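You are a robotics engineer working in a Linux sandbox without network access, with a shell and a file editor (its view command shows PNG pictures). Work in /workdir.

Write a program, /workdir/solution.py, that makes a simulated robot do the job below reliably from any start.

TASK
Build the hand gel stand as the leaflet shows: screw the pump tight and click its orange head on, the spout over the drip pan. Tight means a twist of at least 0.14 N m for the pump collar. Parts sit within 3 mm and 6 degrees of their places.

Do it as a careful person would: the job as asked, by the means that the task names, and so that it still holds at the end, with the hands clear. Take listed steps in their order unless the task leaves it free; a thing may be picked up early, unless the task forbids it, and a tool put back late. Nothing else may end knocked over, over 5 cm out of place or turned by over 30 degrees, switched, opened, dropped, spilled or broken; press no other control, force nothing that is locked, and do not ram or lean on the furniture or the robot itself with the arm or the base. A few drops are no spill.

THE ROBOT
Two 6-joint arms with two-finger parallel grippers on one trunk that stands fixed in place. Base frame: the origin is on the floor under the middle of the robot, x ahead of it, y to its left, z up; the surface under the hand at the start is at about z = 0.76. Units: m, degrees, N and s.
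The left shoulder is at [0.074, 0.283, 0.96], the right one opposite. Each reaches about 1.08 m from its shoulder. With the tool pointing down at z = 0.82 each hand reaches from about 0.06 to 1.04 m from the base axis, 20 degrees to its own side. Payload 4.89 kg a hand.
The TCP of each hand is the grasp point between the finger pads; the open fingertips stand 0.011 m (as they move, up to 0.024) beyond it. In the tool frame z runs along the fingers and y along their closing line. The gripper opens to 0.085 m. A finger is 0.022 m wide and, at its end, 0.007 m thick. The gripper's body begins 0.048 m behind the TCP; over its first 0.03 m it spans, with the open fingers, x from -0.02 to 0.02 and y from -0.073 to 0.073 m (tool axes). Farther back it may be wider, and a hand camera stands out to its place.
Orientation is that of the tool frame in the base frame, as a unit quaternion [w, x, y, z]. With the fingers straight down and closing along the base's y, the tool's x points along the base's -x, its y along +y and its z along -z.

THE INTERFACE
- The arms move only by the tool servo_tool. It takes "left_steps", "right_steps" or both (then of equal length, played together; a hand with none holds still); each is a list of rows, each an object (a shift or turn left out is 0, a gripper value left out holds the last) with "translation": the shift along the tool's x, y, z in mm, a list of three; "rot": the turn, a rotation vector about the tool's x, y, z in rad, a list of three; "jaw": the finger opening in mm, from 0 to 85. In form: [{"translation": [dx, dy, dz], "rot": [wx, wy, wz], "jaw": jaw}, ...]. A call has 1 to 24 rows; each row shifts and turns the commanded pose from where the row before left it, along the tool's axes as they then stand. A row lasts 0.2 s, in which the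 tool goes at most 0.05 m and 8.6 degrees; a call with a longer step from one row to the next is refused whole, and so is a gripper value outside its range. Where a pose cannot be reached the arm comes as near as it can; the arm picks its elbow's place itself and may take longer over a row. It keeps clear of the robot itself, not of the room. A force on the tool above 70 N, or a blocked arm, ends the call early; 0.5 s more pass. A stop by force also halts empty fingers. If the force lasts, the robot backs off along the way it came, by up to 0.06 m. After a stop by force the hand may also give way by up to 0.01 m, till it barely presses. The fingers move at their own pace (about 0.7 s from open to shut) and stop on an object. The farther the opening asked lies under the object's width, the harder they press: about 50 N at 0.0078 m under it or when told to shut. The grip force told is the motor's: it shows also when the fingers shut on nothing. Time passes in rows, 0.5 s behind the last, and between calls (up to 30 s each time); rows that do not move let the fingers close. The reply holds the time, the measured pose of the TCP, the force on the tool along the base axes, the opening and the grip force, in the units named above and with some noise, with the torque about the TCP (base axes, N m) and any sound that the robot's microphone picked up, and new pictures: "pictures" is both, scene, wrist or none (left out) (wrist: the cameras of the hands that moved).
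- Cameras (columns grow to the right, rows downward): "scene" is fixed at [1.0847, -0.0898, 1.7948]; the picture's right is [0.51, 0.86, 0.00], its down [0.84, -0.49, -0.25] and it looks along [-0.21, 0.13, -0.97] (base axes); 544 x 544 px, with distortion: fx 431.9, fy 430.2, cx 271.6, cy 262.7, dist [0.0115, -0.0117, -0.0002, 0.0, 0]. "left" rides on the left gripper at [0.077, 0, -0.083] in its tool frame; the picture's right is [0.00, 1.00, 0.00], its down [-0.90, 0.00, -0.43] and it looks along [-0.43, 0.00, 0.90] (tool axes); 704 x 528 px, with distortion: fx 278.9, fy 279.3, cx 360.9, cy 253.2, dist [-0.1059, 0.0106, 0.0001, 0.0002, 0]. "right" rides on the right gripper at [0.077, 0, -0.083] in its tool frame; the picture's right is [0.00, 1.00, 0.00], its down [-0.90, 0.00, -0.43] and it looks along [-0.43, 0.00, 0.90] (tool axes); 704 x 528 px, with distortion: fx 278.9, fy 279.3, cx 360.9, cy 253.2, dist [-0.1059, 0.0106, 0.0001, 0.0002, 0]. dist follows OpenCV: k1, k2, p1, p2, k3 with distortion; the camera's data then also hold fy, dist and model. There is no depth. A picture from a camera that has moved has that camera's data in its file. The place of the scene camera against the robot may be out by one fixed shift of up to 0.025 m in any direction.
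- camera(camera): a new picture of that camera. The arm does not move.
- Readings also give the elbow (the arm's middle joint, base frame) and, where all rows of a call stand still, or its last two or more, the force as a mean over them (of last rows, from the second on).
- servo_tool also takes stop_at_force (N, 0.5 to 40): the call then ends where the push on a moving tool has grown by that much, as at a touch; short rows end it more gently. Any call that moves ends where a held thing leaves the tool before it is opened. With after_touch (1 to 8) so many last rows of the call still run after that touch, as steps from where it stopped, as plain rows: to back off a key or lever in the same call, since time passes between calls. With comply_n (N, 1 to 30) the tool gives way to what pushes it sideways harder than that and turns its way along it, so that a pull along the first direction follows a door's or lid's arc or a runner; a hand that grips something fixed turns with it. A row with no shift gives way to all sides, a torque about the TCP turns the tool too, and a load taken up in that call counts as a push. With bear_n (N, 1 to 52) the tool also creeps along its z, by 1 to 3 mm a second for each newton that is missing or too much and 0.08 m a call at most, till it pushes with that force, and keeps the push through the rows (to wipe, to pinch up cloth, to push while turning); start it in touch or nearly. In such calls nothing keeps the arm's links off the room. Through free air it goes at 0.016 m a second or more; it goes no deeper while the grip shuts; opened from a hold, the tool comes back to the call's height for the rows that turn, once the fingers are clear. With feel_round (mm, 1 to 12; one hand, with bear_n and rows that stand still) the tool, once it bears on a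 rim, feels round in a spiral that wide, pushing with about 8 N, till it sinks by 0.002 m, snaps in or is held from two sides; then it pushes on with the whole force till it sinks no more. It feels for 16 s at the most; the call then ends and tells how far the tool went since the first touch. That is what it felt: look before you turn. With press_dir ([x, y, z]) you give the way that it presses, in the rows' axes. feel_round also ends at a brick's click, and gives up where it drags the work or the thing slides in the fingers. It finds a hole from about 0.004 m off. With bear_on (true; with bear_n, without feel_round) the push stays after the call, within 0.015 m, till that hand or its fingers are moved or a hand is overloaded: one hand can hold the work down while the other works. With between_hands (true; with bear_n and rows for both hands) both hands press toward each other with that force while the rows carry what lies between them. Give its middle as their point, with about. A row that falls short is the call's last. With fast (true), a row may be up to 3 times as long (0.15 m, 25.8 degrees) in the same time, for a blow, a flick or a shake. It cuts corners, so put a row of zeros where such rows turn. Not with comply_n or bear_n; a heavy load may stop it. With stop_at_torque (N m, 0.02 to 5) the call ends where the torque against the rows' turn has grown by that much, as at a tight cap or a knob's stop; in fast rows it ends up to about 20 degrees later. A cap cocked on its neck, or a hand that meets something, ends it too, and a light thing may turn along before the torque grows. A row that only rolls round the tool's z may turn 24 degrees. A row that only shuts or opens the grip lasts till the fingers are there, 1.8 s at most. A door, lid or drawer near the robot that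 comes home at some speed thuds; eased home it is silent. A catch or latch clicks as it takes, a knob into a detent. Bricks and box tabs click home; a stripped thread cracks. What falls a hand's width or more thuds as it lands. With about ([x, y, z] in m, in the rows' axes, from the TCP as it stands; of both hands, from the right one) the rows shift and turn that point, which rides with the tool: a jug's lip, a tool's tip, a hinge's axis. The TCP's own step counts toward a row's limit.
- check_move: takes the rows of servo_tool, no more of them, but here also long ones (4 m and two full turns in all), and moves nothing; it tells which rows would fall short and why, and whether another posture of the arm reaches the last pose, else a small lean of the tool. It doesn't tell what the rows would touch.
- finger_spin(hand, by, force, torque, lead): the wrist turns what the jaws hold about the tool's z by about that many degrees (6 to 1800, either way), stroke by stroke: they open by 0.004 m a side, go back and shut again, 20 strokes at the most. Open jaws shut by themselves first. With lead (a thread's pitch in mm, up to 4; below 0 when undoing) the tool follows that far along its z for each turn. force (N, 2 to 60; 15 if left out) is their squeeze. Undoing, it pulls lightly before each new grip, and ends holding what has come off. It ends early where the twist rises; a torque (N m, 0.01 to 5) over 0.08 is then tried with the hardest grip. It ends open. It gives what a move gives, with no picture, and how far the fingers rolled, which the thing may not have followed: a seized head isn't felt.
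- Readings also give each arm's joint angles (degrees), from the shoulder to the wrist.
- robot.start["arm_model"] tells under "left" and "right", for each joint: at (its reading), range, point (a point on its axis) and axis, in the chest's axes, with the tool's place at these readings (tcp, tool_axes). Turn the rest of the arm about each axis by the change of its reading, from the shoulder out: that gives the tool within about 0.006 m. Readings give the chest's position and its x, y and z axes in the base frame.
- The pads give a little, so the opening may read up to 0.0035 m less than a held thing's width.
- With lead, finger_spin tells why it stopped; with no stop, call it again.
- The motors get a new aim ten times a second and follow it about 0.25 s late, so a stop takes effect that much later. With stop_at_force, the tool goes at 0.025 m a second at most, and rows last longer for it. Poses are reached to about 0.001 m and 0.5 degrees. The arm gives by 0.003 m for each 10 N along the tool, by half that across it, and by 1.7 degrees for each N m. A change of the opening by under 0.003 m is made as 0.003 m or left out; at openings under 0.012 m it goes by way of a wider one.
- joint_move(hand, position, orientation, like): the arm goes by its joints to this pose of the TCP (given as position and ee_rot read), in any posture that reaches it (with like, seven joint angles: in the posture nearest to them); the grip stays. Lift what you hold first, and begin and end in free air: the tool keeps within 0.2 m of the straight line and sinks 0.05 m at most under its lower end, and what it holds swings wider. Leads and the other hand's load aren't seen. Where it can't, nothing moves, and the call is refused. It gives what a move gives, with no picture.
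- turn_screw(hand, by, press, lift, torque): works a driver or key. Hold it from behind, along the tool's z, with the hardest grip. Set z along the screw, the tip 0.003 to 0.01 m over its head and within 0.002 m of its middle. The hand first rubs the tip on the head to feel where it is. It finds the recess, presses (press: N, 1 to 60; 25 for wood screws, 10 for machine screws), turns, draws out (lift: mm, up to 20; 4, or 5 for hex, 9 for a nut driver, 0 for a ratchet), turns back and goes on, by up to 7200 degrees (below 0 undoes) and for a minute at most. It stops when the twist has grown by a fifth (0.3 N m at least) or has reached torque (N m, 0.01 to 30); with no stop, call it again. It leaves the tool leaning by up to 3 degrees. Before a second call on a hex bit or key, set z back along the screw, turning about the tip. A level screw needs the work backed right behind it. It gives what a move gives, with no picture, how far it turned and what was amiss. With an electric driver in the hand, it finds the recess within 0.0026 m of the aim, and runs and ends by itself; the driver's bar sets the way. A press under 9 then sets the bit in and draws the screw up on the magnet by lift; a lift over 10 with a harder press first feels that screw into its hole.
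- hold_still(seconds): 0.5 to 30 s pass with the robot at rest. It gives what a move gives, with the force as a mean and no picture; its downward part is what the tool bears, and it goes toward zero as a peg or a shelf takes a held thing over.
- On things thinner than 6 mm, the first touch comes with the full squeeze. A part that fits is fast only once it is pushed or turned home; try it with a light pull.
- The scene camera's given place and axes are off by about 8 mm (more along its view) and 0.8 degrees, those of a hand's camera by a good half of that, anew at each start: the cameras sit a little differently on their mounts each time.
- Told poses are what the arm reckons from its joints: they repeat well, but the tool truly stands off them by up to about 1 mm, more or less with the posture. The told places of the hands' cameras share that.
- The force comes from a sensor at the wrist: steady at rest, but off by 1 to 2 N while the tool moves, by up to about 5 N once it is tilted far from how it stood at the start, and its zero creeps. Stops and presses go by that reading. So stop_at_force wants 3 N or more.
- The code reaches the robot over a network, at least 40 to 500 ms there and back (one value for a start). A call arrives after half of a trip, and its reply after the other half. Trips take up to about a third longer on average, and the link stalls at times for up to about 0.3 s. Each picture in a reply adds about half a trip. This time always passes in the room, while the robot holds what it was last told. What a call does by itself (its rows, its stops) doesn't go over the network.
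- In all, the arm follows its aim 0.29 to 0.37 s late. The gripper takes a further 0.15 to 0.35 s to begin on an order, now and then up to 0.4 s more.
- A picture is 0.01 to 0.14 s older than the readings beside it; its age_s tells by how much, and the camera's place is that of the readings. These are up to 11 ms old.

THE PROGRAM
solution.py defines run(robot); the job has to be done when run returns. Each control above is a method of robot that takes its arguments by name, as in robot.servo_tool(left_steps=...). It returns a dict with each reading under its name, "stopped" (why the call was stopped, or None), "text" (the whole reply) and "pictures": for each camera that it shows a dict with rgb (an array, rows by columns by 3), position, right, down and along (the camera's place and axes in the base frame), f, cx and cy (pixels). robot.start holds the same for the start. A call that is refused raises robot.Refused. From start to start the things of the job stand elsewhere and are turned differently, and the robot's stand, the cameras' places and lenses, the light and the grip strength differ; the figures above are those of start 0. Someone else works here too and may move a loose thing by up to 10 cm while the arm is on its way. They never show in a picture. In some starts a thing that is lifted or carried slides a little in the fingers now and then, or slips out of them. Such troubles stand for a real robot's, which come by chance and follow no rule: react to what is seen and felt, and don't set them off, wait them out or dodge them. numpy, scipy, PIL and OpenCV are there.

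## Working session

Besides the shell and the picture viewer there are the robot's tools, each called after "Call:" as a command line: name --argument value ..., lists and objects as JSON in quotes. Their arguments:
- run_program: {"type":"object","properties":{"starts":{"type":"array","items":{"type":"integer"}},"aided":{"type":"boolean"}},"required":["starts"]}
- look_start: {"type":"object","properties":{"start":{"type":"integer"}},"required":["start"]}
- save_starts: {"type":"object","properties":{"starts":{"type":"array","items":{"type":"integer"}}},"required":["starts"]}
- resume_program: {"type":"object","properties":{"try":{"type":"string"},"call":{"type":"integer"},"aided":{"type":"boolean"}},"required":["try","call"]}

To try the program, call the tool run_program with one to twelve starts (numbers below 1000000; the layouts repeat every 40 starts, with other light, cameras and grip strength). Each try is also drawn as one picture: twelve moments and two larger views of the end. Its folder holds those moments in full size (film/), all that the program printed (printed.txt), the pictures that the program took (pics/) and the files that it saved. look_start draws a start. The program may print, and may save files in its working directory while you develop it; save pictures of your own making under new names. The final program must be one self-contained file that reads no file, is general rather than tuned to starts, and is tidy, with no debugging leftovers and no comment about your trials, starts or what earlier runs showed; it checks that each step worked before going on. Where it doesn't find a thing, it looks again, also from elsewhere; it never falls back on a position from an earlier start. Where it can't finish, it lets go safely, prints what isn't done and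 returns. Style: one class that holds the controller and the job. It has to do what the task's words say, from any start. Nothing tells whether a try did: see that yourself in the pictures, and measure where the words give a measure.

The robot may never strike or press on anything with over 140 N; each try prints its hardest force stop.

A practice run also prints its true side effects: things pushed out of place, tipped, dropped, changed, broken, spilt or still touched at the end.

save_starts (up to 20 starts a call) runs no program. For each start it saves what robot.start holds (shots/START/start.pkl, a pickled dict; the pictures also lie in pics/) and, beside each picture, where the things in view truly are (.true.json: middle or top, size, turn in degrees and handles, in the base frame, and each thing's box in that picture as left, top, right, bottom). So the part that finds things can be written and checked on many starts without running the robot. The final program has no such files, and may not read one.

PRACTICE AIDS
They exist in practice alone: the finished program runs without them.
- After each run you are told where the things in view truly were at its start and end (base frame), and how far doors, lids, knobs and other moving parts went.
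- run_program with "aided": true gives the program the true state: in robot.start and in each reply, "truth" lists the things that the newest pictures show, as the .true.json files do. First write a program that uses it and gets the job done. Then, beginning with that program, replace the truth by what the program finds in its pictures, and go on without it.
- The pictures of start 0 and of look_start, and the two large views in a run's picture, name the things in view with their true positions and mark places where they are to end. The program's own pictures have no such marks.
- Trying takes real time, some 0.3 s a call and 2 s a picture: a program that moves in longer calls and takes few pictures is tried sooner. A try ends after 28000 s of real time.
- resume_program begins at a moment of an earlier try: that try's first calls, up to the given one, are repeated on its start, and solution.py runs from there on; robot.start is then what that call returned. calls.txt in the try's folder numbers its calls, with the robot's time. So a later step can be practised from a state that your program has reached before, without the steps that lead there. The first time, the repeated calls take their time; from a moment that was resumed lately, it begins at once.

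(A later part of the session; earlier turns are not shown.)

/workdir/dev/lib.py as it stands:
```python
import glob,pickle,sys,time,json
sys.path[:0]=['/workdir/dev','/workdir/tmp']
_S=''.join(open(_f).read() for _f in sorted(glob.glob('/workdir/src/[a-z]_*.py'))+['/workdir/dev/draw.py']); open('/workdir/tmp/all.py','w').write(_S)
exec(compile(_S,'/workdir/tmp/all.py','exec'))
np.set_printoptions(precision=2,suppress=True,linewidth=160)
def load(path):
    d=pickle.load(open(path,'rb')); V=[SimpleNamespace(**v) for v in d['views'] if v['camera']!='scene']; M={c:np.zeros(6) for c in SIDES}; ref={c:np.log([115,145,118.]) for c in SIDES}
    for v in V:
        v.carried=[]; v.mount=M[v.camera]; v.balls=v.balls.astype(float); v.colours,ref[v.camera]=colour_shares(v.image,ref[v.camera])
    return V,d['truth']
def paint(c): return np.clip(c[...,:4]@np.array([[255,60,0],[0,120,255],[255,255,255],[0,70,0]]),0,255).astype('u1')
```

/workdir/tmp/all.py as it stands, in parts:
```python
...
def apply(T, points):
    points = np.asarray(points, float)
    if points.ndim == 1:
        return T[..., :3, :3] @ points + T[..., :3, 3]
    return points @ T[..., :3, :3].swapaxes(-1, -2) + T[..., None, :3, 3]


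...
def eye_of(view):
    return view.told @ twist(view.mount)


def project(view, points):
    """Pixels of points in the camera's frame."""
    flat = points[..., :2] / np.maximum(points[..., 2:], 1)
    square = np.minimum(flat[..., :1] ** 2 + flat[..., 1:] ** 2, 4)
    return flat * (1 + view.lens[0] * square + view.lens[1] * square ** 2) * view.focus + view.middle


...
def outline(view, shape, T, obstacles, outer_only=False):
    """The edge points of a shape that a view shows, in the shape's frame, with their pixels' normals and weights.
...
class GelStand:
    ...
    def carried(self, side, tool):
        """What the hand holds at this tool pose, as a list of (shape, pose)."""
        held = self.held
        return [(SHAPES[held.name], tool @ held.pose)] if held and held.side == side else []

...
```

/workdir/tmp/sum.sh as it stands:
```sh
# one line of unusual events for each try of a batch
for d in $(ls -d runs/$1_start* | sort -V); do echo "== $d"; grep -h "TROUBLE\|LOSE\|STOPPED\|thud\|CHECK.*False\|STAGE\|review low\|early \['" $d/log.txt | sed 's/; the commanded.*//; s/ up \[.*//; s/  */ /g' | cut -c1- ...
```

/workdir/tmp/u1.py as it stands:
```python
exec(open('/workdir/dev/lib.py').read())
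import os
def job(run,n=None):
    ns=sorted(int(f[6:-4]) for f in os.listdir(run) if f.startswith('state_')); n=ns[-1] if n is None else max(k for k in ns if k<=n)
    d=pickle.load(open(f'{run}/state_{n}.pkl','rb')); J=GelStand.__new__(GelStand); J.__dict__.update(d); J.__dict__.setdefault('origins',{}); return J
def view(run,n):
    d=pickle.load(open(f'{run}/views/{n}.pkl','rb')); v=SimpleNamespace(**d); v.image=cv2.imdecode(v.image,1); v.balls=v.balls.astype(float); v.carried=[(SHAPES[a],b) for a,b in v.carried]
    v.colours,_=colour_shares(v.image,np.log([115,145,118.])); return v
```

Call:
run_program --starts '[121,129,130,131,132,133,134,135,136,137,138,139]' --aided true

```text
start 121: the program ran to its end; ended at 2146 s after 883 calls; force stops 0; side effects: none; picture: runs/054_start121/film.png
truly, at the start (base frame, m): drip pan middle [1.005, 0.014, 0.779], turned 75.0 degrees; drip grid middle [0.778, -0.27, 0.785], turned -66.0 degrees; square post middle [0.745, -0.13, 0.866], turned 90.0 degrees; bottle cradle middle [0.91, -0.12, 0.786], turned 90.0 degrees; spacer sleeve middle [0.793, -0.172, 0.799], turned -31.0 degrees; empty refill bottle middle [0.85, 0.17, 0.826], turned 94.0 degrees; neck ring middle [0.971, 0.329, 0.781], turned -7.0 degrees; hand gel sign middle [0.711, 0.232, 0.816], turned 14.0 degrees; pump collar middle [0.685, -0.129, 0.788], turned -106.0 degrees; pump head middle [0.952, 0.223, 0.78], turned -22.0 degrees; gel stand leaflet middle [0.499, 0.084, 0.893], turned 94.0 degrees; wet wipe pack middle [0.842, -0.462, 0.785], turned 176.0 degrees; wet wipe pack middle [0.738, -0.618, 0.834], turned 2.0 degrees; wet wipe pack middle [0.858, -0.564, 0.876], turned 93.0 degrees; wet wipe pack middle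 [0.699, -0.636, 0.785], turned -111.0 degrees; wet wipe pack middle [0.948, -0.509, 0.836], turned 173.0 degrees
truly, at the end (base frame, m): drip pan middle [0.908, 0.02, 0.798], turned 90.0 degrees; drip grid middle [0.908, 0.021, 0.806], turned -90.0 degrees; square post middle [0.79, 0.02, 0.871], turned 90.0 degrees; bottle cradle middle [0.825, 0.02, 0.81], turned 89.0 degrees; spacer sleeve middle [0.79, 0.021, 0.853], turned 0.0 degrees; empty refill bottle middle [0.846, 0.021, 0.85], turned 89.0 degrees; neck ring middle [0.822, 0.021, 0.891], turned 90.0 degrees; hand gel sign middle [0.79, 0.021, 0.989], turned -90.0 degrees; pump collar middle [0.846, 0.021, 0.871], turned -45.0 degrees; pump head middle [0.863, 0.021, 0.93], turned 90.0 degrees
truly, parts that move: kitchen scale tare button slides from 0 (shut) to 2 (open) mm: -0 at the start, -0 to -0 on the way, -0 at the end; spray bottle trigger turns from 0 (shut) to 20 (open) degrees: -0 at the start, -0 to -0 on the way, -0 at the end
At the pan: room had to be made for the pan.
At the grid: the grid is not in the hand.
All parts of the stand are fitted.

start 129: the program ran to its end; ended at 1373 s after 520 calls; force stops 0; side effects: none; picture: runs/054_start129/film.png
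truly, at the start (base frame, m): drip pan middle [0.525, 0.297, 0.77], turned 90.0 degrees; drip grid middle [0.858, 0.323, 0.78], turned -78.0 degrees; square post middle [0.805, 0.13, 0.866], turned -90.0 degrees; bottle cradle middle [0.629, 0.102, 0.786], turned -104.0 degrees; spacer sleeve middle [0.862, 0.214, 0.799], turned 68.0 degrees; empty refill bottle middle [0.828, -0.435, 0.802], turned 24.0 degrees; neck ring middle [0.64, -0.336, 0.781], turned -70.0 degrees; hand gel sign middle [0.778, -0.241, 0.816], turned -9.0 degrees; pump collar middle [0.902, -0.045, 0.777], turned -22.0 degrees; pump head middle [0.581, -0.136, 0.78], turned 115.0 degrees; wet wipe pack middle [0.692, 0.565, 0.876], turned -87.0 degrees; wet wipe pack middle [0.602, 0.509, 0.836], turned -7.0 degrees; kitchen scale middle [0.74, -0.5, 0.769], turned -90.0 degrees; wet wipe pack middle [0.708, 0.462, 0.785], turned -4.0 degrees; gel stand foot middle [0.693, -0.02, 0.783], turned -90.0 degrees; green parts board middle [0.71, -0.02, 0.808], turned -90.0 degrees
truly, at the end (base frame, m): drip pan middle [0.642, -0.02, 0.798], turned 90.0 degrees; drip grid middle [0.642, -0.019, 0.806], turned 90.0 degrees; square post middle [0.76, -0.02, 0.871], turned -91.0 degrees; bottle cradle middle [0.726, -0.02, 0.81], turned -91.0 degrees; spacer sleeve middle [0.76, -0.02, 0.853], turned 0.0 degrees; empty refill bottle middle [0.705, -0.019, 0.85], turned 179.0 degrees; neck ring middle [0.728, -0.02, 0.891], turned -90.0 degrees; hand gel sign middle [0.76, -0.02, 0.989], turned 90.0 degrees; pump collar middle [0.705, -0.019, 0.871], turned 2.0 degrees; pump head middle [0.688, -0.019, 0.93], turned -90.0 degrees; travel wipe sachet middle [0.453, 0.538, 0.815], turned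 -78.0 degrees; wet wipe pack middle [0.602, 0.509, 0.836], turned -7.0 degrees; wet wipe pack middle [0.434, 0.488, 0.785], turned -40.0 degrees; wet wipe pack middle [0.597, 0.648, 0.834], turned -165.0 degrees; wet wipe pack middle [0.514, 0.559, 0.785], turned -37.0 degrees; wet wipe pack middle [0.692, 0.565, 0.876], turned -87.0 degrees
truly, parts that move: kitchen scale tare button slides from 0 (shut) to 2 (open) mm: -0 at the start, -0 to -0 on the way, -0 at the end
All parts of the stand are fitted.

start 130: the program ran to its end; ended at 1740 s after 636 calls; force stops 0; side effects: none; picture: runs/054_start130/film.png
truly, at the start (base frame, m): drip pan middle [0.771, -0.262, 0.781], turned -3.0 degrees; drip grid middle [0.586, -0.298, 0.785], turned -94.0 degrees; square post middle [0.645, -0.18, 0.866], turned 90.0 degrees; bottle cradle middle [0.942, -0.155, 0.78], turned -143.0 degrees; spacer sleeve middle [0.712, -0.346, 0.799], turned -68.0 degrees; empty refill bottle middle [0.75, 0.12, 0.826], turned 94.0 degrees; neck ring middle [0.935, 0.071, 0.77], turned -172.0 degrees; hand gel sign middle [0.733, 0.202, 0.816], turned -23.0 degrees; pump collar middle [0.577, -0.009, 0.776], turned 137.0 degrees; pump head middle [0.84, 0.239, 0.78], turned 20.0 degrees; gel stand leaflet middle [0.401, 0.025, 0.893], turned 91.0 degrees; wet wipe pack middle [0.742, -0.512, 0.785], turned 176.0 degrees; gel stand foot middle [0.757, -0.03, 0.783], turned 90.0 degrees; wet wipe pack middle [0.758, -0.615, 0.876], turned 93.0 degrees; green parts board middle [0.74, -0.03, 0.808], turned 90.0 degrees; wet wipe pack middle [0.848, -0.559, 0.836], turned 173.0 degrees
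truly, at the end (base frame, m): drip pan middle [0.807, -0.03, 0.798], turned 90.0 degrees; drip grid middle [0.808, -0.029, 0.806], turned -91.0 degrees; square post middle [0.69, -0.03, 0.871], turned 90.0 degrees; bottle cradle middle [0.724, -0.03, 0.81], turned 89.0 degrees; spacer sleeve middle [0.69, -0.03, 0.853], turned -91.0 degrees; empty refill bottle middle [0.745, -0.031, 0.85], turned 89.0 degrees; neck ring middle [0.722, -0.03, 0.891], turned 89.0 degrees; hand gel sign middle [0.69, -0.03, 0.989], turned 90.0 degrees; pump collar middle [0.745, -0.031, 0.871], turned 176.0 degrees; pump head middle [0.763, -0.03, 0.931], turned 91.0 degrees; wet wipe pack middle [0.637, -0.668, 0.834], turned 2.0 degrees
truly, parts that move: kitchen scale tare button slides from 0 (shut) to 2 (open) mm: -0 at the start, -0 to -0 on the way, -0 at the end; spray bottle trigger turns from 0 (shut) to 20 (open) degrees: -0 at the start, -0 to -0 on the way, -0 at the end
At the ring: room had to be made for the ring.
At the sign: the sign is not in the hand.
All parts of the stand are fitted.

start 131: the program ran to its end; ended at 1955 s after 699 calls; force stops 0; side effects: none; picture: runs/054_start131/film.png
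truly, at the start (base frame, m): drip pan middle [0.986, -0.237, 0.777], turned -11.0 degrees; drip grid middle [0.749, -0.314, 0.785], turned -53.0 degrees; square post middle [0.695, -0.18, 0.866], turned 90.0 degrees; bottle cradle middle [0.86, -0.17, 0.786], turned 90.0 degrees; spacer sleeve middle [0.668, -0.272, 0.799], turned 115.0 degrees; empty refill bottle middle [0.801, 0.159, 0.826], turned -136.0 degrees; neck ring middle [0.89, 0.259, 0.781], turned 99.0 degrees; hand gel sign middle [0.714, 0.196, 0.816], turned 79.0 degrees; pump collar middle [0.611, 0.086, 0.79], turned 5.0 degrees; pump head middle [0.98, -0.041, 0.769], turned -79.0 degrees; wet wipe pack middle [0.792, -0.512, 0.785], turned 176.0 degrees; wet wipe pack middle [0.808, -0.614, 0.876], turned 93.0 degrees; wet wipe pack middle [0.688, -0.668, 0.834], turned 2.0 degrees; kitchen scale middle [0.76, 0.45, 0.769], turned 90.0 degrees; wet wipe pack middle [0.649, -0.686, 0.785], turned -111.0 degrees; wet wipe pack middle [0.898, -0.559, 0.836], turned 173.0 degrees
truly, at the end (base frame, m): drip pan middle [0.858, -0.03, 0.798], turned -90.0 degrees; drip grid middle [0.857, -0.03, 0.806], turned 90.0 degrees; square post middle [0.74, -0.03, 0.871], turned 89.0 degrees; bottle cradle middle [0.775, -0.03, 0.81], turned 89.0 degrees; spacer sleeve middle [0.74, -0.029, 0.853], turned 89.0 degrees; empty refill bottle middle [0.796, -0.03, 0.85], turned 179.0 degrees; neck ring middle [0.773, -0.03, 0.891], turned 89.0 degrees; hand gel sign middle [0.74, -0.029, 0.989], turned -90.0 degrees; pump collar middle [0.796, -0.03, 0.871], turned -93.0 degrees; pump head middle [0.814, -0.03, 0.93], turned 90.0 degrees
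truly, parts that move: kitchen scale tare button slides from 0 (shut) to 2 (open) mm: -0 at the start, -0 to -0 on the way, -0 at the end
At the head: room had to be made for the head.
At the ring: the ring is not in the hand.
At the pump: the pump is not in the hand.
All parts of the stand are fitted.

start 132: the program ran to its end; ended at 1502 s after 600 calls; force stops 0; side effects: none; picture: runs/054_start132/film.png
truly, at the start (base frame, m): drip pan middle [0.824, -0.082, 0.781], turned 65.0 degrees; drip grid middle [0.794, -0.218, 0.785], turned 154.0 degrees; square post middle [0.695, -0.08, 0.866], turned 90.0 degrees; bottle cradle middle [0.939, -0.063, 0.786], turned 73.0 degrees; spacer sleeve middle [0.712, -0.257, 0.799], turned -95.0 degrees; empty refill bottle middle [0.806, 0.184, 0.826], turned -25.0 degrees; neck ring middle [0.822, 0.391, 0.781], turned -57.0 degrees; hand gel sign middle [0.736, 0.297, 0.816], turned -179.0 degrees; pump collar middle [0.639, 0.271, 0.777], turned 8.0 degrees; pump head middle [0.963, 0.073, 0.769], turned 7.0 degrees; kitchen scale middle [0.76, 0.55, 0.769], turned 90.0 degrees; kitchen scale tare button middle [0.846, 0.605, 0.779], slid to -0.0 (shut 0.0, open 0.002); wet wipe pack middle [0.808, -0.515, 0.876], turned 93.0 degrees; wet wipe pack middle [0.792, -0.412, 0.785], turned 176.0 degrees; green parts board middle [0.79, 0.07, 0.808], turned 90.0 degrees; wet wipe pack middle [0.687, -0.568, 0.834], turned 2.0 degrees
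truly, at the end (base frame, m): drip pan middle [0.858, 0.071, 0.798], turned 90.0 degrees; drip grid middle [0.858, 0.071, 0.806], turned 90.0 degrees; square post middle [0.74, 0.07, 0.871], turned 90.0 degrees; bottle cradle middle [0.775, 0.07, 0.81], turned 90.0 degrees; spacer sleeve middle [0.74, 0.07, 0.853], turned 0.0 degrees; empty refill bottle middle [0.796, 0.071, 0.85], turned -91.0 degrees; neck ring middle [0.773, 0.071, 0.891], turned 91.0 degrees; hand gel sign middle [0.74, 0.07, 0.989], turned 90.0 degrees; pump collar middle [0.796, 0.071, 0.871], turned 88.0 degrees; pump head middle [0.814, 0.071, 0.93], turned 90.0 degrees; spray bottle middle [0.42, 0.79, 0.895], turned -70.0 degrees
truly, parts that move: kitchen scale tare button slides from 0 (shut) to 2 (open) mm: -0 at the start, -0 to -0 on the way, -0 at the end
At the head: room had to be made for the head.
All parts of the stand are fitted.

start 133: the program ran to its end; ended at 1492 s after 595 calls; force stops 0; side effects: none; picture: runs/054_start133/film.png
truly, at the start (base frame, m): drip pan middle [0.481, 0.217, 0.777], turned 107.0 degrees; drip grid middle [0.733, 0.353, 0.78], turned -79.0 degrees; square post middle [0.755, 0.18, 0.866], turned -90.0 degrees; bottle cradle middle [0.634, 0.278, 0.786], turned -167.0 degrees; spacer sleeve middle [0.834, 0.221, 0.788], turned -21.0 degrees; empty refill bottle middle [0.65, -0.12, 0.826], turned -86.0 degrees; neck ring middle [0.592, -0.288, 0.781], turned -63.0 degrees; hand gel sign middle [0.755, -0.235, 0.816], turned -90.0 degrees; pump collar middle [0.785, 0.038, 0.788], turned -107.0 degrees; pump head middle [0.458, 0.051, 0.769], turned -83.0 degrees; wet wipe pack middle [0.552, 0.559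, 0.836], turned -7.0 degrees; wet wipe pack middle [0.642, 0.615, 0.876], turned -87.0 degrees; wet wipe pack middle [0.658, 0.512, 0.785], turned -4.0 degrees; kitchen scale middle [0.69, -0.45, 0.769], turned -90.0 degrees; travel wipe sachet middle [0.403, 0.588, 0.815], turned -78.0 degrees; wet wipe pack middle [0.384, 0.538, 0.785], turned -40.0 degrees
truly, at the end (base frame, m): drip pan middle [0.592, 0.03, 0.798], turned 90.0 degrees; drip grid middle [0.591, 0.029, 0.806], turned 90.0 degrees; square post middle [0.71, 0.029, 0.871], turned -90.0 degrees; bottle cradle middle [0.676, 0.029, 0.81], turned -90.0 degrees; spacer sleeve middle [0.711, 0.029, 0.853], turned 1.0 degrees; empty refill bottle middle [0.655, 0.029, 0.85], turned -91.0 degrees; neck ring middle [0.678, 0.029, 0.891], turned -90.0 degrees; hand gel sign middle [0.71, 0.03, 0.989], turned -90.0 degrees; pump collar middle [0.655, 0.029, 0.871], turned 68.0 degrees; pump head middle [0.637, 0.028, 0.931], turned -89.0 degrees; travel wipe sachet middle [0.403, 0.588, 0.815], turned -78.0 degrees; wet wipe pack middle [0.552, 0.559, 0.836], turned -7.0 degrees; wet wipe pack middle [0.642, 0.615, 0.876], turned -87.0 degrees; wet wipe pack middle [0.384, 0.538, 0.785], turned -40.0 degrees; wet wipe pack middle [0.547, 0.698, 0.834], turned -165.0 degrees; wet wipe pack middle [0.464, 0.609, 0.785], turned -37.0 degrees
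truly, parts that move: kitchen scale tare button slides from 0 (shut) to 2 (open) mm: -0 at the start, -0 to -0 on the way, -0 at the end
All parts of the stand are fitted.

start 134: the program ran to its end; ended at 1660 s after 632 calls; force stops 0; side effects: none; picture: runs/054_start134/film.png
truly, at the start (base frame, m): drip pan middle [0.995, -0.385, 0.77], turned 72.0 degrees; drip grid middle [0.706, -0.404, 0.785], turned -124.0 degrees; square post middle [0.695, -0.28, 0.866], turned 90.0 degrees; bottle cradle middle [0.874, -0.264, 0.786], turned 111.0 degrees; spacer sleeve middle [0.835, -0.517, 0.774], turned 37.0 degrees; empty refill bottle middle [0.639, 0.204, 0.826], turned -4.0 degrees; neck ring middle [0.855, 0.175, 0.781], turned 81.0 degrees; hand gel sign middle [0.591, 0.083, 0.781], turned -87.0 degrees; pump collar middle [0.756, 0.028, 0.788], turned 145.0 degrees; pump head middle [0.98, -0.059, 0.769], turned -27.0 degrees; gel stand leaflet middle [0.467, -0.039, 0.893], turned 93.0 degrees; wet wipe pack middle [0.792, -0.612, 0.785], turned 176.0 degrees; gel stand foot middle [0.807, -0.13, 0.783], turned 90.0 degrees; kitchen scale middle [0.76, 0.35, 0.769], turned 90.0 degrees; green parts board middle [0.79, -0.13, 0.808], turned 90.0 degrees; wet wipe pack middle [0.808, -0.714, 0.876], turned 93.0 degrees
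truly, at the end (base frame, m): drip pan middle [0.858, -0.129, 0.798], turned 90.0 degrees; drip grid middle [0.859, -0.128, 0.806], turned -90.0 degrees; square post middle [0.74, -0.13, 0.871], turned 89.0 degrees; bottle cradle middle [0.774, -0.13, 0.81], turned 89.0 degrees; spacer sleeve middle [0.74, -0.13, 0.853], turned -1.0 degrees; empty refill bottle middle [0.796, -0.131, 0.85], turned -90.0 degrees; neck ring middle [0.773, -0.13, 0.891], turned 90.0 degrees; hand gel sign middle [0.74, -0.129, 0.989], turned 90.0 degrees; pump collar middle [0.796, -0.131, 0.871], turned -10.0 degrees; pump head middle [0.814, -0.131, 0.93], turned 90.0 degrees; spray bottle middle [0.42, 0.59, 0.895], turned -70.0 degrees
truly, parts that move: kitchen scale tare button slides from 0 (shut) to 2 (open) mm: -0 at the start, -0 to -0 on the way, -0 at the end; spray bottle trigger turns from 0 (shut) to 20 (open) degrees: -0 at the start, -0 to -0 on the way, -0 at the end
At the head: room had to be made for the head.
All parts of the stand are fitted.

start 135: the program ran to its end; ended at 1544 s after 563 calls; force stops 0; side effects: none; picture: runs/054_start135/film.png
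truly, at the start (base frame, m): drip pan middle [0.54, 0.315, 0.779], turned 29.0 degrees; drip grid middle [0.868, 0.286, 0.78], turned -28.0 degrees; square post middle [0.805, 0.13, 0.866], turned -90.0 degrees; bottle cradle middle [0.508, 0.157, 0.781], turned 110.0 degrees; spacer sleeve middle [0.758, 0.24, 0.799], turned 43.0 degrees; empty refill bottle middle [0.7, -0.17, 0.826], turned -86.0 degrees; neck ring middle [0.605, -0.279, 0.781], turned -123.0 degrees; hand gel sign middle [0.839, -0.221, 0.816], turned 39.0 degrees; pump collar middle [0.862, 0.003, 0.788], turned 23.0 degrees; pump head middle [0.526, 0.03, 0.769], turned -179.0 degrees; wet wipe pack middle [0.602, 0.509, 0.836], turned -7.0 degrees; wet wipe pack middle [0.692, 0.565, 0.876], turned -87.0 degrees; wet wipe pack middle [0.708, 0.462, 0.785], turned -4.0 degrees; travel wipe sachet middle [0.453, 0.538, 0.815], turned -78.0 degrees; gel stand foot middle [0.693, -0.02, 0.783], turned -90.0 degrees; wet wipe pack middle [0.434, 0.488, 0.785], turned -40.0 degrees
truly, at the end (base frame, m): drip pan middle [0.642, -0.019, 0.798], turned -90.0 degrees; drip grid middle [0.642, -0.02, 0.806], turned -90.0 degrees; square post middle [0.76, -0.02, 0.871], turned -90.0 degrees; bottle cradle middle [0.725, -0.021, 0.81], turned -89.0 degrees; spacer sleeve middle [0.76, -0.02, 0.853], turned 1.0 degrees; empty refill bottle middle [0.703, -0.021, 0.85], turned -89.0 degrees; neck ring middle [0.727, -0.021, 0.891], turned -90.0 degrees; hand gel sign middle [0.76, -0.021, 0.989], turned 90.0 degrees; pump collar middle [0.703, -0.021, 0.871], turned -175.0 degrees; pump head middle [0.685, -0.021, 0.931], turned -89.0 degrees; travel wipe sachet middle [0.453, 0.538, 0.815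], turned -78.0 degrees; wet wipe pack middle [0.602, 0.509, 0.836], turned -7.0 degrees; wet wipe pack middle [0.434, 0.488, 0.785], turned -40.0 degrees; wet wipe pack middle [0.597, 0.648, 0.834], turned -165.0 degrees; wet wipe pack middle [0.514, 0.559, 0.785], turned -37.0 degrees; wet wipe pack middle [0.692, 0.565, 0.876], turned -87.0 degrees
truly, parts that move: kitchen scale tare button slides from 0 (shut) to 2 (open) mm: -0 at the start, -0 to -0 on the way, -0 at the end
All parts of the stand are fitted.

start 136: the program ran to its end; ended at 1566 s after 599 calls; force stops 0; side effects: none; picture: runs/054_start136/film.png
truly, at the start (base frame, m): drip pan middle [0.563, 0.221, 0.781], turned -76.0 degrees; drip grid middle [0.774, 0.229, 0.785], turned -19.0 degrees; square post middle [0.805, 0.13, 0.866], turned -90.0 degrees; bottle cradle middle [0.674, 0.129, 0.786], turned 108.0 degrees; spacer sleeve middle [0.795, 0.337, 0.788], turned 3.0 degrees; empty refill bottle middle [0.714, -0.152, 0.826], turned 134.0 degrees; neck ring middle [0.597, -0.284, 0.781], turned 145.0 degrees; hand gel sign middle [0.844, -0.285, 0.816], turned 18.0 degrees; pump collar middle [0.889, -0.133, 0.777], turned -96.0 degrees; pump head middle [0.507, -0.171, 0.769], turned -83.0 degrees; wet wipe pack middle [0.602, 0.509, 0.836], turned -7.0 degrees; wet wipe pack middle [0.692, 0.565, 0.876], turned -87.0 degrees; wet wipe pack middle [0.708, 0.462, 0.785], turned -4.0 degrees; gel stand foot middle [0.693, -0.02, 0.783], turned -90.0 degrees; green parts board middle [0.71, -0.02, 0.808], turned -90.0 degrees; travel wipe sachet middle [0.453, 0.538, 0.815], turned -78.0 degrees
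truly, at the end (base frame, m): drip pan middle [0.642, -0.02, 0.798], turned -90.0 degrees; drip grid middle [0.643, -0.02, 0.806], turned -90.0 degrees; square post middle [0.76, -0.02, 0.871], turned -91.0 degrees; bottle cradle middle [0.726, -0.02, 0.81], turned -91.0 degrees; spacer sleeve middle [0.76, -0.021, 0.853], turned -91.0 degrees; empty refill bottle middle [0.705, -0.02, 0.85], turned 88.0 degrees; neck ring middle [0.728, -0.02, 0.891], turned -90.0 degrees; hand gel sign middle [0.76, -0.02, 0.989], turned 90.0 degrees; pump collar middle [0.705, -0.02, 0.871], turned -114.0 degrees; pump head middle [0.687, -0.02, 0.931], turned -89.0 degrees; travel wipe sachet middle [0.453, 0.538, 0.815], turned -78.0 degrees; wet wipe pack middle [0.602, 0.509, 0.836], turned -7.0 degrees; wet wipe pack middle [0.434, 0.488, 0.785], turned -40.0 degrees; wet wipe pack middle [0.597, 0.648, 0.834], turned -165.0 degrees; wet wipe pack middle [0.514, 0.559, 0.785], turned -37.0 degrees; wet wipe pack middle [0.692, 0.565, 0.876], turned -87.0 degrees
truly, parts that move: kitchen scale tare button slides from 0 (shut) to 2 (open) mm: -0 at the start, -0 to -0 on the way, -0 at the end
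At the ring: the ring has been moved.
All parts of the stand are fitted.

start 137: the program ran to its end; ended at 1350 s after 523 calls; force stops 0; side effects: none; picture: runs/054_start137/film.png
truly, at the start (base frame, m): drip pan middle [0.934, -0.321, 0.777], turned -149.0 degrees; drip grid middle [0.721, -0.303, 0.785], turned 121.0 degrees; square post middle [0.645, -0.18, 0.866], turned 90.0 degrees; bottle cradle middle [0.851, -0.194, 0.786], turned -33.0 degrees; spacer sleeve middle [0.541, -0.326, 0.774], turned -97.0 degrees; empty refill bottle middle [0.75, 0.12, 0.826], turned 94.0 degrees; neck ring middle [0.899, 0.117, 0.78], turned -31.0 degrees; hand gel sign middle [0.589, 0.196, 0.816], turned -171.0 degrees; pump collar middle [0.593, 0.01, 0.777], turned 0.0 degrees; pump head middle [0.903, -0.07, 0.78], turned 110.0 degrees; gel stand leaflet middle [0.399, 0.0, 0.893], turned 92.0 degrees; wet wipe pack middle [0.742, -0.512, 0.785], turned 176.0 degrees; gel stand foot middle [0.757, -0.03, 0.783], turned 90.0 degrees; green parts board middle [0.74, -0.03, 0.808], turned 90.0 degrees; wet wipe pack middle [0.758, -0.615, 0.876], turned 93.0 degrees; wet wipe pack middle [0.848, -0.559, 0.836], turned 173.0 degrees
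truly, at the end (base frame, m): drip pan middle [0.808, -0.031, 0.798], turned -90.0 degrees; drip grid middle [0.807, -0.031, 0.806], turned -90.0 degrees; square post middle [0.69, -0.03, 0.871], turned 90.0 degrees; bottle cradle middle [0.725, -0.03, 0.81], turned 89.0 degrees; spacer sleeve middle [0.69, -0.03, 0.853], turned 90.0 degrees; empty refill bottle middle [0.747, -0.031, 0.85], turned 89.0 degrees; neck ring middle [0.723, -0.03, 0.891], turned 90.0 degrees; hand gel sign middle [0.69, -0.03, 0.989], turned 90.0 degrees; pump collar middle [0.747, -0.031, 0.871], turned 82.0 degrees; pump head middle [0.765, -0.031, 0.931], turned 90.0 degrees; wet wipe pack middle [0.637, -0.668, 0.834], turned 2.0 degrees
truly, parts that move: kitchen scale tare button slides from 0 (shut) to 2 (open) mm: -0 at the start, -0 to -0 on the way, -0 at the end
At the sleeve: the sleeve is not in the hand.
All parts of the stand are fitted.

start 138: the program ran to its end; ended at 1428 s after 542 calls; force stops 0; side effects: none; picture: runs/054_start138/film.png
truly, at the start (base frame, m): drip pan middle [1.003, -0.009, 0.77], turned 172.0 degrees; drip grid middle [0.697, -0.382, 0.78], turned 162.0 degrees; square post middle [0.695, -0.18, 0.866], turned 90.0 degrees; bottle cradle middle [0.913, -0.161, 0.786], turned 65.0 degrees; spacer sleeve middle [0.671, -0.286, 0.799], turned 8.0 degrees; empty refill bottle middle [0.8, 0.12, 0.826], turned 94.0 degrees; neck ring middle [0.861, 0.269, 0.781], turned 52.0 degrees; hand gel sign middle [0.663, 0.198, 0.816], turned 136.0 degrees; pump collar middle [0.638, -0.179, 0.788], turned -81.0 degrees; pump head middle [0.953, 0.073, 0.78], turned 106.0 degrees; gel stand leaflet middle [0.448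, 0.105, 0.893], turned 94.0 degrees; green parts board middle [0.79, -0.03, 0.808], turned 90.0 degrees; gel stand foot middle [0.807, -0.03, 0.783], turned 90.0 degrees; wet wipe pack middle [0.792, -0.512, 0.785], turned 176.0 degrees
truly, at the end (base frame, m): drip pan middle [0.858, -0.031, 0.798], turned -90.0 degrees; drip grid middle [0.858, -0.031, 0.806], turned -90.0 degrees; square post middle [0.74, -0.03, 0.871], turned 90.0 degrees; bottle cradle middle [0.774, -0.03, 0.81], turned 90.0 degrees; spacer sleeve middle [0.74, -0.03, 0.853], turned 90.0 degrees; empty refill bottle middle [0.796, -0.031, 0.85], turned 90.0 degrees; neck ring middle [0.773, -0.03, 0.891], turned 90.0 degrees; hand gel sign middle [0.74, -0.03, 0.989], turned 90.0 degrees; pump collar middle [0.796, -0.031, 0.871], turned 29.0 degrees; pump head middle [0.814, -0.03, 0.931], turned 93.0 degrees; spray bottle middle [0.42, 0.69, 0.895], turned -70.0 degrees
truly, parts that move: kitchen scale tare button slides from 0 (shut) to 2 (open) mm: -0 at the start, -0 to -0 on the way, -0 at the end
At the cradle: there is no free way for the right arm.
At the bottle: the bottle is not in the hand.
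All parts of the stand are fitted.

start 139: the program ran to its end; ended at 1367 s after 534 calls; force stops 0; side effects: none; picture: runs/054_start139/film.png
truly, at the start (base frame, m): drip pan middle [0.911, -0.141, 0.781], turned 38.0 degrees; drip grid middle [0.653, -0.313, 0.78], turned -17.0 degrees; square post middle [0.695, -0.13, 0.866], turned 90.0 degrees; bottle cradle middle [0.999, 0.116, 0.775], turned 107.0 degrees; spacer sleeve middle [0.739, -0.293, 0.799], turned 136.0 degrees; empty refill bottle middle [0.8, 0.17, 0.826], turned 94.0 degrees; neck ring middle [0.856, 0.266, 0.781], turned -27.0 degrees; hand gel sign middle [0.718, 0.263, 0.816], turned -104.0 degrees; pump collar middle [0.606, -0.145, 0.787], turned -75.0 degrees; pump head middle [0.87, 0.166, 0.78], turned 147.0 degrees; gel stand leaflet middle [0.463, 0.006, 0.893], turned 90.0 degrees; wet wipe pack middle [0.792, -0.462, 0.785], turned 176.0 degrees; wet wipe pack middle [0.808, -0.564, 0.876], turned 93.0 degrees; wet wipe pack middle [0.688, -0.618, 0.834], turned 2.0 degrees; wet wipe pack middle [0.898, -0.509, 0.836], turned 173.0 degrees; green parts board middle [0.79, 0.02, 0.808], turned 90.0 degrees
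truly, at the end (base frame, m): drip pan middle [0.857, 0.02, 0.798], turned 90.0 degrees; drip grid middle [0.858, 0.02, 0.806], turned -90.0 degrees; square post middle [0.74, 0.02, 0.871], turned 89.0 degrees; bottle cradle middle [0.774, 0.02, 0.81], turned 89.0 degrees; spacer sleeve middle [0.74, 0.02, 0.853], turned 179.0 degrees; empty refill bottle middle [0.795, 0.019, 0.85], turned 89.0 degrees; neck ring middle [0.773, 0.02, 0.891], turned 89.0 degrees; hand gel sign middle [0.74, 0.021, 0.989], turned 90.0 degrees; pump collar middle [0.795, 0.019, 0.871], turned 111.0 degrees; pump head middle [0.813, 0.019, 0.931], turned 89.0 degrees
truly, parts that move: kitchen scale tare button slides from 0 (shut) to 2 (open) mm: -0 at the start, -0 to -0 on the way, -0 at the end
All parts of the stand are fitted.
```

```bash
cd /workdir; bash tmp/sum.sh 054 120 30 | grep -v "review low\|STAGE\|STOPPED\|LOSE pump\|thud" | cut -c1-120; grep -h "END cpu" runs/054_start*/log.txt | awk '{printf "%s/%s ",$5,$7}'; echo; grep -n -B7 -A6 "no free way" runs/054_start138/log.txt | cut -c1-170; grep -h "spout\|head" runs/054_start138/log.txt | tail -6 | cut -c1-200
```

```text
== runs/054_start121
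[88 269] TROUBLE room had to be made for the pan ['install', 'pick']
[154 429] TROUBLE the grid is not in the hand ['install', 'pick', 'line', 'follow']
[154 429] LOSE grid [ 778.3 -269.3 808.3] err[ 1.3 -0.4 37.6]
  pecks: post x22 pump x3
== runs/054_start129
  pecks: pump x3
== runs/054_start130
[65 208] early ['ring']
[92 300] TROUBLE room had to be made for the ring ['put_aside', 'pick']
[563 1547] TROUBLE the sign is not in the hand ['install', 'insert', 'line_up', 'photograph', 'travel', 'follow']
[563 1547] LOSE sign [701. 118.4 895.6] err[-23. -55.8 124. ]
  pecks: cradle x8
== runs/054_start131
[57 188] early ['head']
[102 341] TROUBLE room had to be made for the head ['put_aside', 'pick']
[330 939] TROUBLE the ring is not in the hand ['install', 'insert', 'line_up', 'photograph', 'travel', 'follow']
[330 939] LOSE ring [765.2 8.3 988.7] err[-34.3 -56.5 217.7]
[399 1142] TROUBLE the pump is not in the hand ['install', 'pick', 'line', 'follow']
  pecks: pump x3
== runs/054_start132
[61 185] early ['head']
[88 265] TROUBLE room had to be made for the head ['put_aside', 'pick']
  pecks:
== runs/054_start133
[92 264] LOSE cradle [642.3 245.1 770.8] err[74.1 -4.5 -0.2]
[176 448] CHECK post False [0.7 5.9 0.7]
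  pecks: post x7
== runs/054_start134
[61 187] early ['head']
[110 348] TROUBLE room had to be made for the head ['put_aside', 'pick']
  pecks: grid x2 pump x8
== runs/054_start135
[154 414] LOSE cradle [477.7 145.2 762.3] err[ 66.1 -72.7 5.7]
  pecks:
== runs/054_start136
[265 737] LOSE ring [ 578.3 -311.8 771.2] err[-12.1 -83. -0.1]
[265 737] TROUBLE the ring has been moved ['install', 'pick']
  pecks:
== runs/054_start137
[196 513] TROUBLE the sleeve is not in the hand ['install', 'insert', 'line_up', 'photograph', 'travel', 'follow']
[196 513] LOSE sleeve [627.3 -95.5 952.6] err[108.4 -47.8 205.4]
  pecks:
== runs/054_start138
[198 514] TROUBLE there is no free way for the right arm ['install', 'insert', 'line_up', 'travel']
[291 759] TROUBLE the bottle is not in the hand ['install', 'insert', 'line', 'follow']
  pecks:
== runs/054_start139
[58 176] early ['cradle']
  pecks:
170/311 150/328 124/280 147/295 127/294 135/289 139/278 162/280 126/280 119/283 126/280 118/295 
55-[178 470]   hold cradle gap 30.0/17 | 0.81/389 [-0.1  0.1  0.  -0.  -0.1 -0.1] | 0.81/388 [-0.4  0.1  0.3 -0.  -0.1 -0.1] err[ 1.2 -0.8  0.3]
56-[182 481] MARK cradle
57-[186 490]   locate cradle right 0.76/1187 [ 832.9 -215.1  770.7] moved 0.8 tilt 0.2 err[ 1.3 -0.4 -0.4]
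58-[189 496]   leg cradle right final w 2.8 cost 15 tilt 0>0 last 0.83/629 all 0.80 [ 0.   0.   0.4 -0.   0.   0. ]
59-[194 507]   hold cradle gap 3.2/31 | 0.83/514 [-0.1 -0.1  0.1  0.2 -0.6 -0.1] | 0.83/515 [-0.3 -0.1  0.4  0.1 -0.7 -0.1] err[ 1.6  0.5 -0. ]
60-[198 514]   hold cradle gap 3.2/31 | 0.35/515 [ 0.1  0.2 -0.1  0.3  0.  -0.2] | 0.42/518 [-0.4 -0.3  5.2 -0.   3.8  0.7] | 0.81/516 [ 0.3  0.1  7.5  0.7  0.8 -0.1] err
61-[198 514]   measure 2 | foot 0.72/503 [-0.2 -0.4  0. ] err[1.2 0.  0.4] | post 0.65/246 [ 0.6 -0.3  0.1 -0.1 -0.2 -0.3] err[ 1.4 -0.2 -0.5]
62:[198 514] TROUBLE there is no free way for the right arm ['install', 'insert', 'line_up', 'travel']
63-[201 523]   hold cradle gap 3.2/30 | 0.84/525 [-0.3  0.5 -0.2  0.3 -0.1 -0.2] | 0.84/530 [-0.5  0.6 -0.7  0.4  0.1 -0.2] err[ 1.6 -0.6  0.5]
64-[205 535] MARK cradle
65-[210 546]   locate cradle right 0.77/1139 [ 881.2 -214.8  770.7] moved 0.3 tilt 0.1 err[ 0.7 -0.  -0.5]
66-[214 556]   leg cradle right final w 2.8 cost 21 tilt 0>0 last 0.81/633 all 0.80 [-0.1  0.1  0.4 -0.1 -0.  -0. ]
67-[219 567]   hold cradle gap 3.2/31 | 0.83/529 [ 0.1  0.3  0.1  0.1 -0.4 -0.3] | 0.83/529 [ 0.2  0.3  0.1  0.1 -0.4 -0.3] err[ 1.5 -0.2 -0.2]
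68-[224 577]   hold cradle gap 3.2/31 | 0.82/520 [ 0.2 -0.3  0.2  0.1 -0.1  0.2] | 0.82/519 [ 0.1 -0.2  0.4  0.1 -0.2  0.2] err[ 0.1  0.6 -0.7]
[464 1242]   hold head gap 28.8/17 | 0.56/145 [ 0.2  0.1  0.1  0.  -1.3 -0. ] | 0.59/143 [ 0.7  0.3 -1.7 -0.3  1.8 -0.2] | 0.59/143 [ 0.7  0.3 -1.7 -0.3  1.8 -0.2] err[-0.2 -0.8 -0.5]
[469 1253]   lower head aside [0. 0.] h 9.2 off [-1.   0.6] F [ 1.2 -2.2 -1.5] stop
[485 1281] MARK head
[485 1281] MARK spout
[493 1297]   spout | 0.82/661 [ 0.1 -0.   0.3  0.4  0.7  3. ] | 0.82/661 [ 0.1 -0.   0.3  0.4  0.7  3. ] 93.0 29.0 90.0
[542 1428] END cpu 126 rss 280 ['pan', 'grid', 'post', 'cradle', 'sleeve', 'bottle', 'ring', 'pump', 'head', 'sign']
```

```bash
cd /workdir && f() { grep -h "hold $2\|lower $2\|CHECK $2\|leg $2\|measure" runs/054_start$1/log.txt | awk -v p="$2" '$0~"leg "p" .* final"{on=1} on{print} $0~"CHECK "p" True"{exit}' | sed 's/  */ /g; s/ F \[.*//' | cut -c1-190; }; f 121 post; echo; f 133 post; echo; f 130 cradle; echo; f 134 pump
```

```text
[243 657] leg post right final w 19.8 cost 10 tilt 0>0 last 0.69/140 all 0.77 [ 0.2 -0.2 -0.2 -0.2 -0.1 0.1]
[248 668] hold post gap 20.0/20 | 0.72/167 [ 0.1 0.2 0. -0.2 -0.7 -0.1] | 0.89/174 [-2. 0.8 -0.3 0.4 1.9 0.2] err[-1.7 0.3 0.4]
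[252 673] hold post gap 20.0/20 | 0.79/174 [-0. -0.1 -0. 0. 0. 0. ] | 0.88/169 [ 0.9 0. 0.1 0. -2. -0.2] err[-1.3 0.3 -0.7]
[252 673] measure 2 | foot 0.86/377 [0.6 0.2 0.1] err[0.3 0.3 0.6]
[254 675] hold post gap 20.0/20 | 0.87/177 [0.4 0. 0.2 0.1 1. 0.2] | 0.80/169 [ 1.2 0.1 -0. 0.3 -2. 0.2] err[-3.6 -0.5 -1. ]
[254 675] measure 3 | foot 0.86/606 [ 0. 0. -0.] err[0.3 0.4 0.7]
[256 681] lower post aside [0. 0.] h 18.4 off [-0.2 0.5]
[259 687] lower post aside [-1.1 -0. ] h 18.4 off [-1. 0.2]
[262 693] lower post aside [1.1 0. ] h 18.3 off [0.7 0.5]
[265 700] lower post aside [-2.2 -0. ] h 18.2 off [-3.1 -0.1]
[268 707] lower post aside [2.2 0. ] h 18.4 off [2.3 0.7]
[271 713] lower post aside [ 0. -1.1] h 21.1 off [-1.1 -1. ]
[275 720] lower post aside [-0. 1.1] h 21.0 off [-0.3 1.1]
[279 728] lower post aside [-1.1 -1.1] h 21.0 off [-1.2 -0.8]
[283 735] lower post aside [-1.1 1.1] h 20.8 off [-1.6 1.1]
[287 743] lower post aside [1.1 1.1] h 20.9 off [1.1 1.3]
[291 751] lower post aside [ 1.1 -1.1] h 21.1 off [ 0.9 -0.8]
[295 759] lower post aside [-3.3 -0. ] h 20.8 off [-3.7 -0.1]
[299 767] lower post aside [3.3 0. ] h 21.0 off [2.4 0.2]
[303 775] lower post aside [-2.2 1.1] h 21.2 off [-2.3 1.5]
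[307 783] lower post aside [ 2.2 -1.1] h 21.0 off [ 2.3 -1.4]
[311 791] lower post aside [-2.2 -1.1] h 21.1 off [-2.7 -0.4]
[317 802] lower post aside [2.2 1.1] h 21.0 off [2.1 0.8]
[321 810] lower post aside [ 3.3 -1.1] h 21.0 off [ 3.6 -0.9]
[325 817] lower post aside [-3.3 1.1] h 21.3 off [-3.4 1.7]
[329 826] lower post aside [3.3 1.1] h 21.2 off [3. 1.]
[334 836] lower post aside [-3.3 -1.1] h 20.7 off [-3.5 -1.2]
[340 850] lower post aside [-4.4 -0. ] h 2.1 off [-3.9 -0.3]
[347 868] measure 2 | foot 0.89/643 [ 0.6 0.3 -0.1] err[0.8 0.6 0.5] | post 0.81/697 [-0.3 -0.5 0.3 0.2 -0. 0.7] err[ 0.6 -0. -0.1]
[347 868] CHECK post True [0.9 0.3 0.7]

[127 352] leg post left final w 19.8 cost 9 tilt 0>0 last 0.77/133 all 0.82 [ 0.1 0. -0.1 0. 0. -0.1]
[132 363] hold post gap 19.9/17 | 0.70/164 [ 0.3 0.1 0.1 0. -0.2 -0.2] | 0.66/194 [ 2.2 -0.5 -0.9 -0.8 0.6 -0.2] err[-0.8 0. -0.9]
[136 368] hold post gap 19.9/17 | 0.84/158 [-0.5 -0. -0.1 0.3 0.8 -0.1] | 0.75/176 [ 0.4 0.3 1.2 0.4 -1. 0.2] err[-1.2 0.1 3. ]
[136 368] measure 2 | foot 0.90/565 [ 0.5 -0.2 0.1] err[-0.6 -0.3 0.6]
[138 371] hold post gap 19.9/18 | 0.68/153 [-0.2 -0.1 -0. -0.2 0.2 -0. ] | 0.70/188 [ 3.4 0.7 1. 0.2 -1.4 0.3] err[-1. 0.7 4.9]
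[138 371] measure 3 | foot 0.91/854 [-0.3 0. -0. ] err[-0.3 -0.3 0.6]
[143 380] lower post aside [0. 0.] h 24.3 off [0.2 0.5]
[149 393] lower post aside [-1.1 0. ] h 5.6 off [-0.8 0.1]
[153 401] lower post aside [ 1.1 -0. ] h 5.4 off [1.1 0.3]
[158 410] lower post aside [-2.2 0. ] h 5.9 off [-2.8 0.3]
[163 419] lower post aside [ 2.2 -0. ] h 5.8 off [ 2.9 -0.1]
[168 428] lower post aside [-0. -1.1] h 5.8 off [ 0.3 -0.9]
[176 448] measure 2 | foot 0.86/526 [ 0.2 -0.2 0. ] err[-0.5 -0.2 0.6] | post 0.73/738 [-0.6 -0.3 5.9 0.1 0. 0.7] err[0.2 0.3 5.3]
[176 448] CHECK post False [0.7 5.9 0.7]
[186 475] leg post right final w 19.8 cost 11 tilt 0>0 last 0.81/137 all 0.82 [ 0.1 0.2 -0.3 0. 0. 0.2]
[191 486] hold post gap 19.9/17 | 0.66/166 [ 0.2 0.5 0.1 0. -0.1 0.1] | 0.65/174 [ 1.1 0.3 -0.4 -0. -0.4 -0.1] | 0.79/164 [-4.1 0.8 5. 0.2 0.8 -0.3] err[-0.8 1.3 0. ]
[195 491] hold post gap 19.9/17 | 0.79/167 [-0.4 0.4 -0.2 0.5 0.4 0. ] | 0.68/170 [ 0.3 0.1 -0.3 0.3 -0.1 -0.1] err[-0.9 0.5 0.1]
[195 491] measure 2 | foot 0.84/594 [ 0.6 -0.4 0. ] err[-1.1 0.2 0.6]
[197 494] hold post gap 19.9/17 | 0.78/164 [ 0.5 0.4 0.2 -0. -0.5 -0. ] | 0.77/169 [ 1.2 0.4 -0.5 0. -0.6 -0. ] err[-0.2 1.2 -0.1]
[197 494] measure 3 | foot 0.87/852 [-0.2 -0.2 -0.1] err[-0.9 0.5 0.7]
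[203 508] lower post aside [0. 0.] h 0.1 off [-0.5 0.2]
[209 522] measure 2 | foot 0.86/674 [ 0.4 -0.6 -0.1] err[-1.2 1.3 0.6] | post 0.80/689 [-0.2 0.7 0.4 -0.1 -0.1 -1.5] err[-0.7 0.4 -0.1]
[209 522] CHECK post True [0.9 0.4 1.5]

[217 611] leg cradle right final w 2.8 cost 17 tilt 6>15 last 0.94/568 all 0.94 [ 0. -0.2 0.2 -0. -0. 0. ]
[222 623] hold cradle gap 3.2/36 | 0.95/465 [-0. -0.1 -0.1 -0.1 -0.3 0.1] | 0.95/466 [ 0.1 -0. -0.4 -0.1 -0.3 0.1] err[ 0.2 0.1 -0.5]
[227 633] hold cradle gap 3.2/36 | 0.91/465 [-0.1 0.1 0. 0.1 -0.4 0. ] | 0.91/466 [-0.3 0. 0.2 0.2 -0.4 0. ] err[-0.3 0.1 0.4]
[227 633] measure 2 | foot 0.86/545 [-0.3 0.2 -0.1] err[-0.2 -0.7 0.7] | post 0.80/387 [-0.5 0. -0.2 0. 0. 0.8] err[-0.4 -0.5 -0.3]
[229 636] hold cradle gap 3.2/36 | 0.91/466 [-0.2 -0. -0. -0. 0. 0. ] | 0.91/466 [-0.4 -0.1 0.1 -0. 0. 0. ] err[ 0.5 -0.2 -0. ]
[229 636] measure 3 | foot 0.85/862 [-0. 0. -0.] err[-0.2 -0.7 0.7] | post 0.79/581 [-0.3 -0.1 -0.2 -0.1 -0. 1.3] err[-0.4 -0.6 -0.4]
[235 662] lower cradle aside [0. 0.] h 6.6 off [0.2 0.6]
[239 670] lower cradle aside [0. 1.1] h 6.6 off [-0.2 1.1]
[243 678] lower cradle aside [-0. -1.1] h 6.5 off [-0.1 -0.4]
[249 690] lower cradle aside [-1.1 0. ] h 6.8 off [-0.6 -0.4]
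[254 700] lower cradle aside [ 1.1 -0. ] h 7.5 off [0.7 0.4]
[258 708] lower cradle aside [1.1 1.1] h 7.6 off [0.5 1.3]
[263 719] lower cradle aside [-1.1 1.1] h 6.8 off [-0.4 1.2]
[267 727] lower cradle aside [-1.1 -1.1] h 6.5 off [-0.5 -0.1]
[275 748] measure 2 | foot 0.80/698 [0. 0. 0.1] err[-0.2 -0.6 0.6] | cradle 0.84/1036 [-0.5 -0.1 -0.4 -0.1 -0.2 -0.7] err[-0.2 -0.1 -0.4]
[275 748] CHECK cradle True [ 0.8 -0.2 0.8]

[365 975] leg pump right final w 33.8 cost 18 tilt 15>75 last 0.76/267 all 0.81 [-0.2 0. 0.2 0.2 -0. -0. ]
[370 986] hold pump gap 33.6/18 | 0.48/259 [-0.5 0.4 -0.1 -0.3 -0.2 0. ] | 0.69/261 [-2.1 0.4 1.9 -0.7 -1.6 0.6] err[ 1. 0.4 -3.5]
[375 999] hold pump gap 33.2/17 | 0.74/255 [ 0.2 -0.2 0.1 0.3 -0.8 -0.4] | 0.77/259 [ 2.1 -0.2 -1. 0.5 -4.5 -0.5] err[-1.9 4.2 1.6]
[375 999] measure 2 | foot 0.00/0 [0. 0. 0.] err[-0.8 1.3 0.7] | bottle 0.73/436 [-0.4 2.2 0.9 0.1 0.1 2.3] err[-1.1 2.3 0.7]
[377 1002] hold pump gap 33.2/18 | 0.77/257 [ 0.2 0. 0. -0. -0.7 0. ] | 0.78/261 [ 1.6 0. -0.7 -0. -3.4 -0. ] err[-1.5 4.4 1.4]
[377 1002] measure 3 | foot 0.00/0 [0. 0. 0.] err[-0.8 1.3 0.7] | bottle 0.74/626 [-0.1 1.9 1.1 0.1 -0.1 2.8] err[-1. 2. 0.9]
[383 1020] lower pump aside [0. 0.] h 11.7 off [-0.1 -0.1]
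[387 1028] lower pump aside [ 0.3 -1.1] h 11.8 off [ 0.4 -0.9]
[391 1036] lower pump aside [-0.3 1.1] h 10.5 off [-0.3 1.9]
[395 1043] lower pump aside [1.1 0.3] h 11.8 off [ 0.9 -0.1]
[399 1050] lower pump aside [-1.1 -0.3] h 11.6 off [-0.3 0.3]
[403 1057] lower pump aside [-0.8 -1.3] h 11.7 off [-0.6 -1.2]
[409 1068] lower pump aside [ 1.3 -0.8] h 11.8 off [ 1.4 -1.1]
[414 1080] lower pump aside [0.8 1.3] h 2.4 off [0.7 1.9]
[420 1095] measure 2 | foot 0.74/659 [-0.1 0.2 -0.1] err[-0.9 1.5 0.8] | pump 0.76/450 [ 0.9 2.3 0.9 -0. -0.2 0.1] err[-0.9 1.4 0.2]
[420 1095] CHECK pump True [2.5 0.9 0.3]
```

```bash
cd /workdir && cat > tmp/t46.py <<'E'
exec(open('/workdir/tmp/u1.py').read())
ims=[]
for run,ns in (('runs/054_start121',(248,252,254)),('runs/054_start133',(132,138)),('runs/054_start129',None)):
    if ns is None:
        import re
        ns=[int(re.match(r'\[(\d+)',l)[1]) for l in open(run+'/log.txt') if 'hold post' in l][-1:]
    for n in ns:
        v=view(run,n); S,T=v.carried[0]; v.carried=[]
        U=project(v,apply(inv(eye_of(v))@T,outline(v,S,T,[])[0]))
        c=project(v,apply(inv(eye_of(v))@T,np.array([[0,0,0.],[0,0,190]])))
        row=[]
        for cc,r in ((c[0],22),(c[1],55)):
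            k=200/(2*r); M=np.array([[k,0,100-k*cc[0]],[0,k,100-k*cc[1]]])
            im=cv2.warpAffine(v.image[...,::-1].copy(),M,(200,200),flags=cv2.INTER_CUBIC); im2=im.copy()
            for p in U@M[:,:2].T+M[:,2]: cv2.circle(im2,(int(p[0]*16),int(p[1]*16)),10,(0,0,255),-1,cv2.LINE_AA,4)
            row+=[im,im2]
        ims.append(np.vstack(row))
cv2.imwrite('tmp/o.png',np.hstack(ims))
E
python tmp/t46.py
```

```text
(no output)
```

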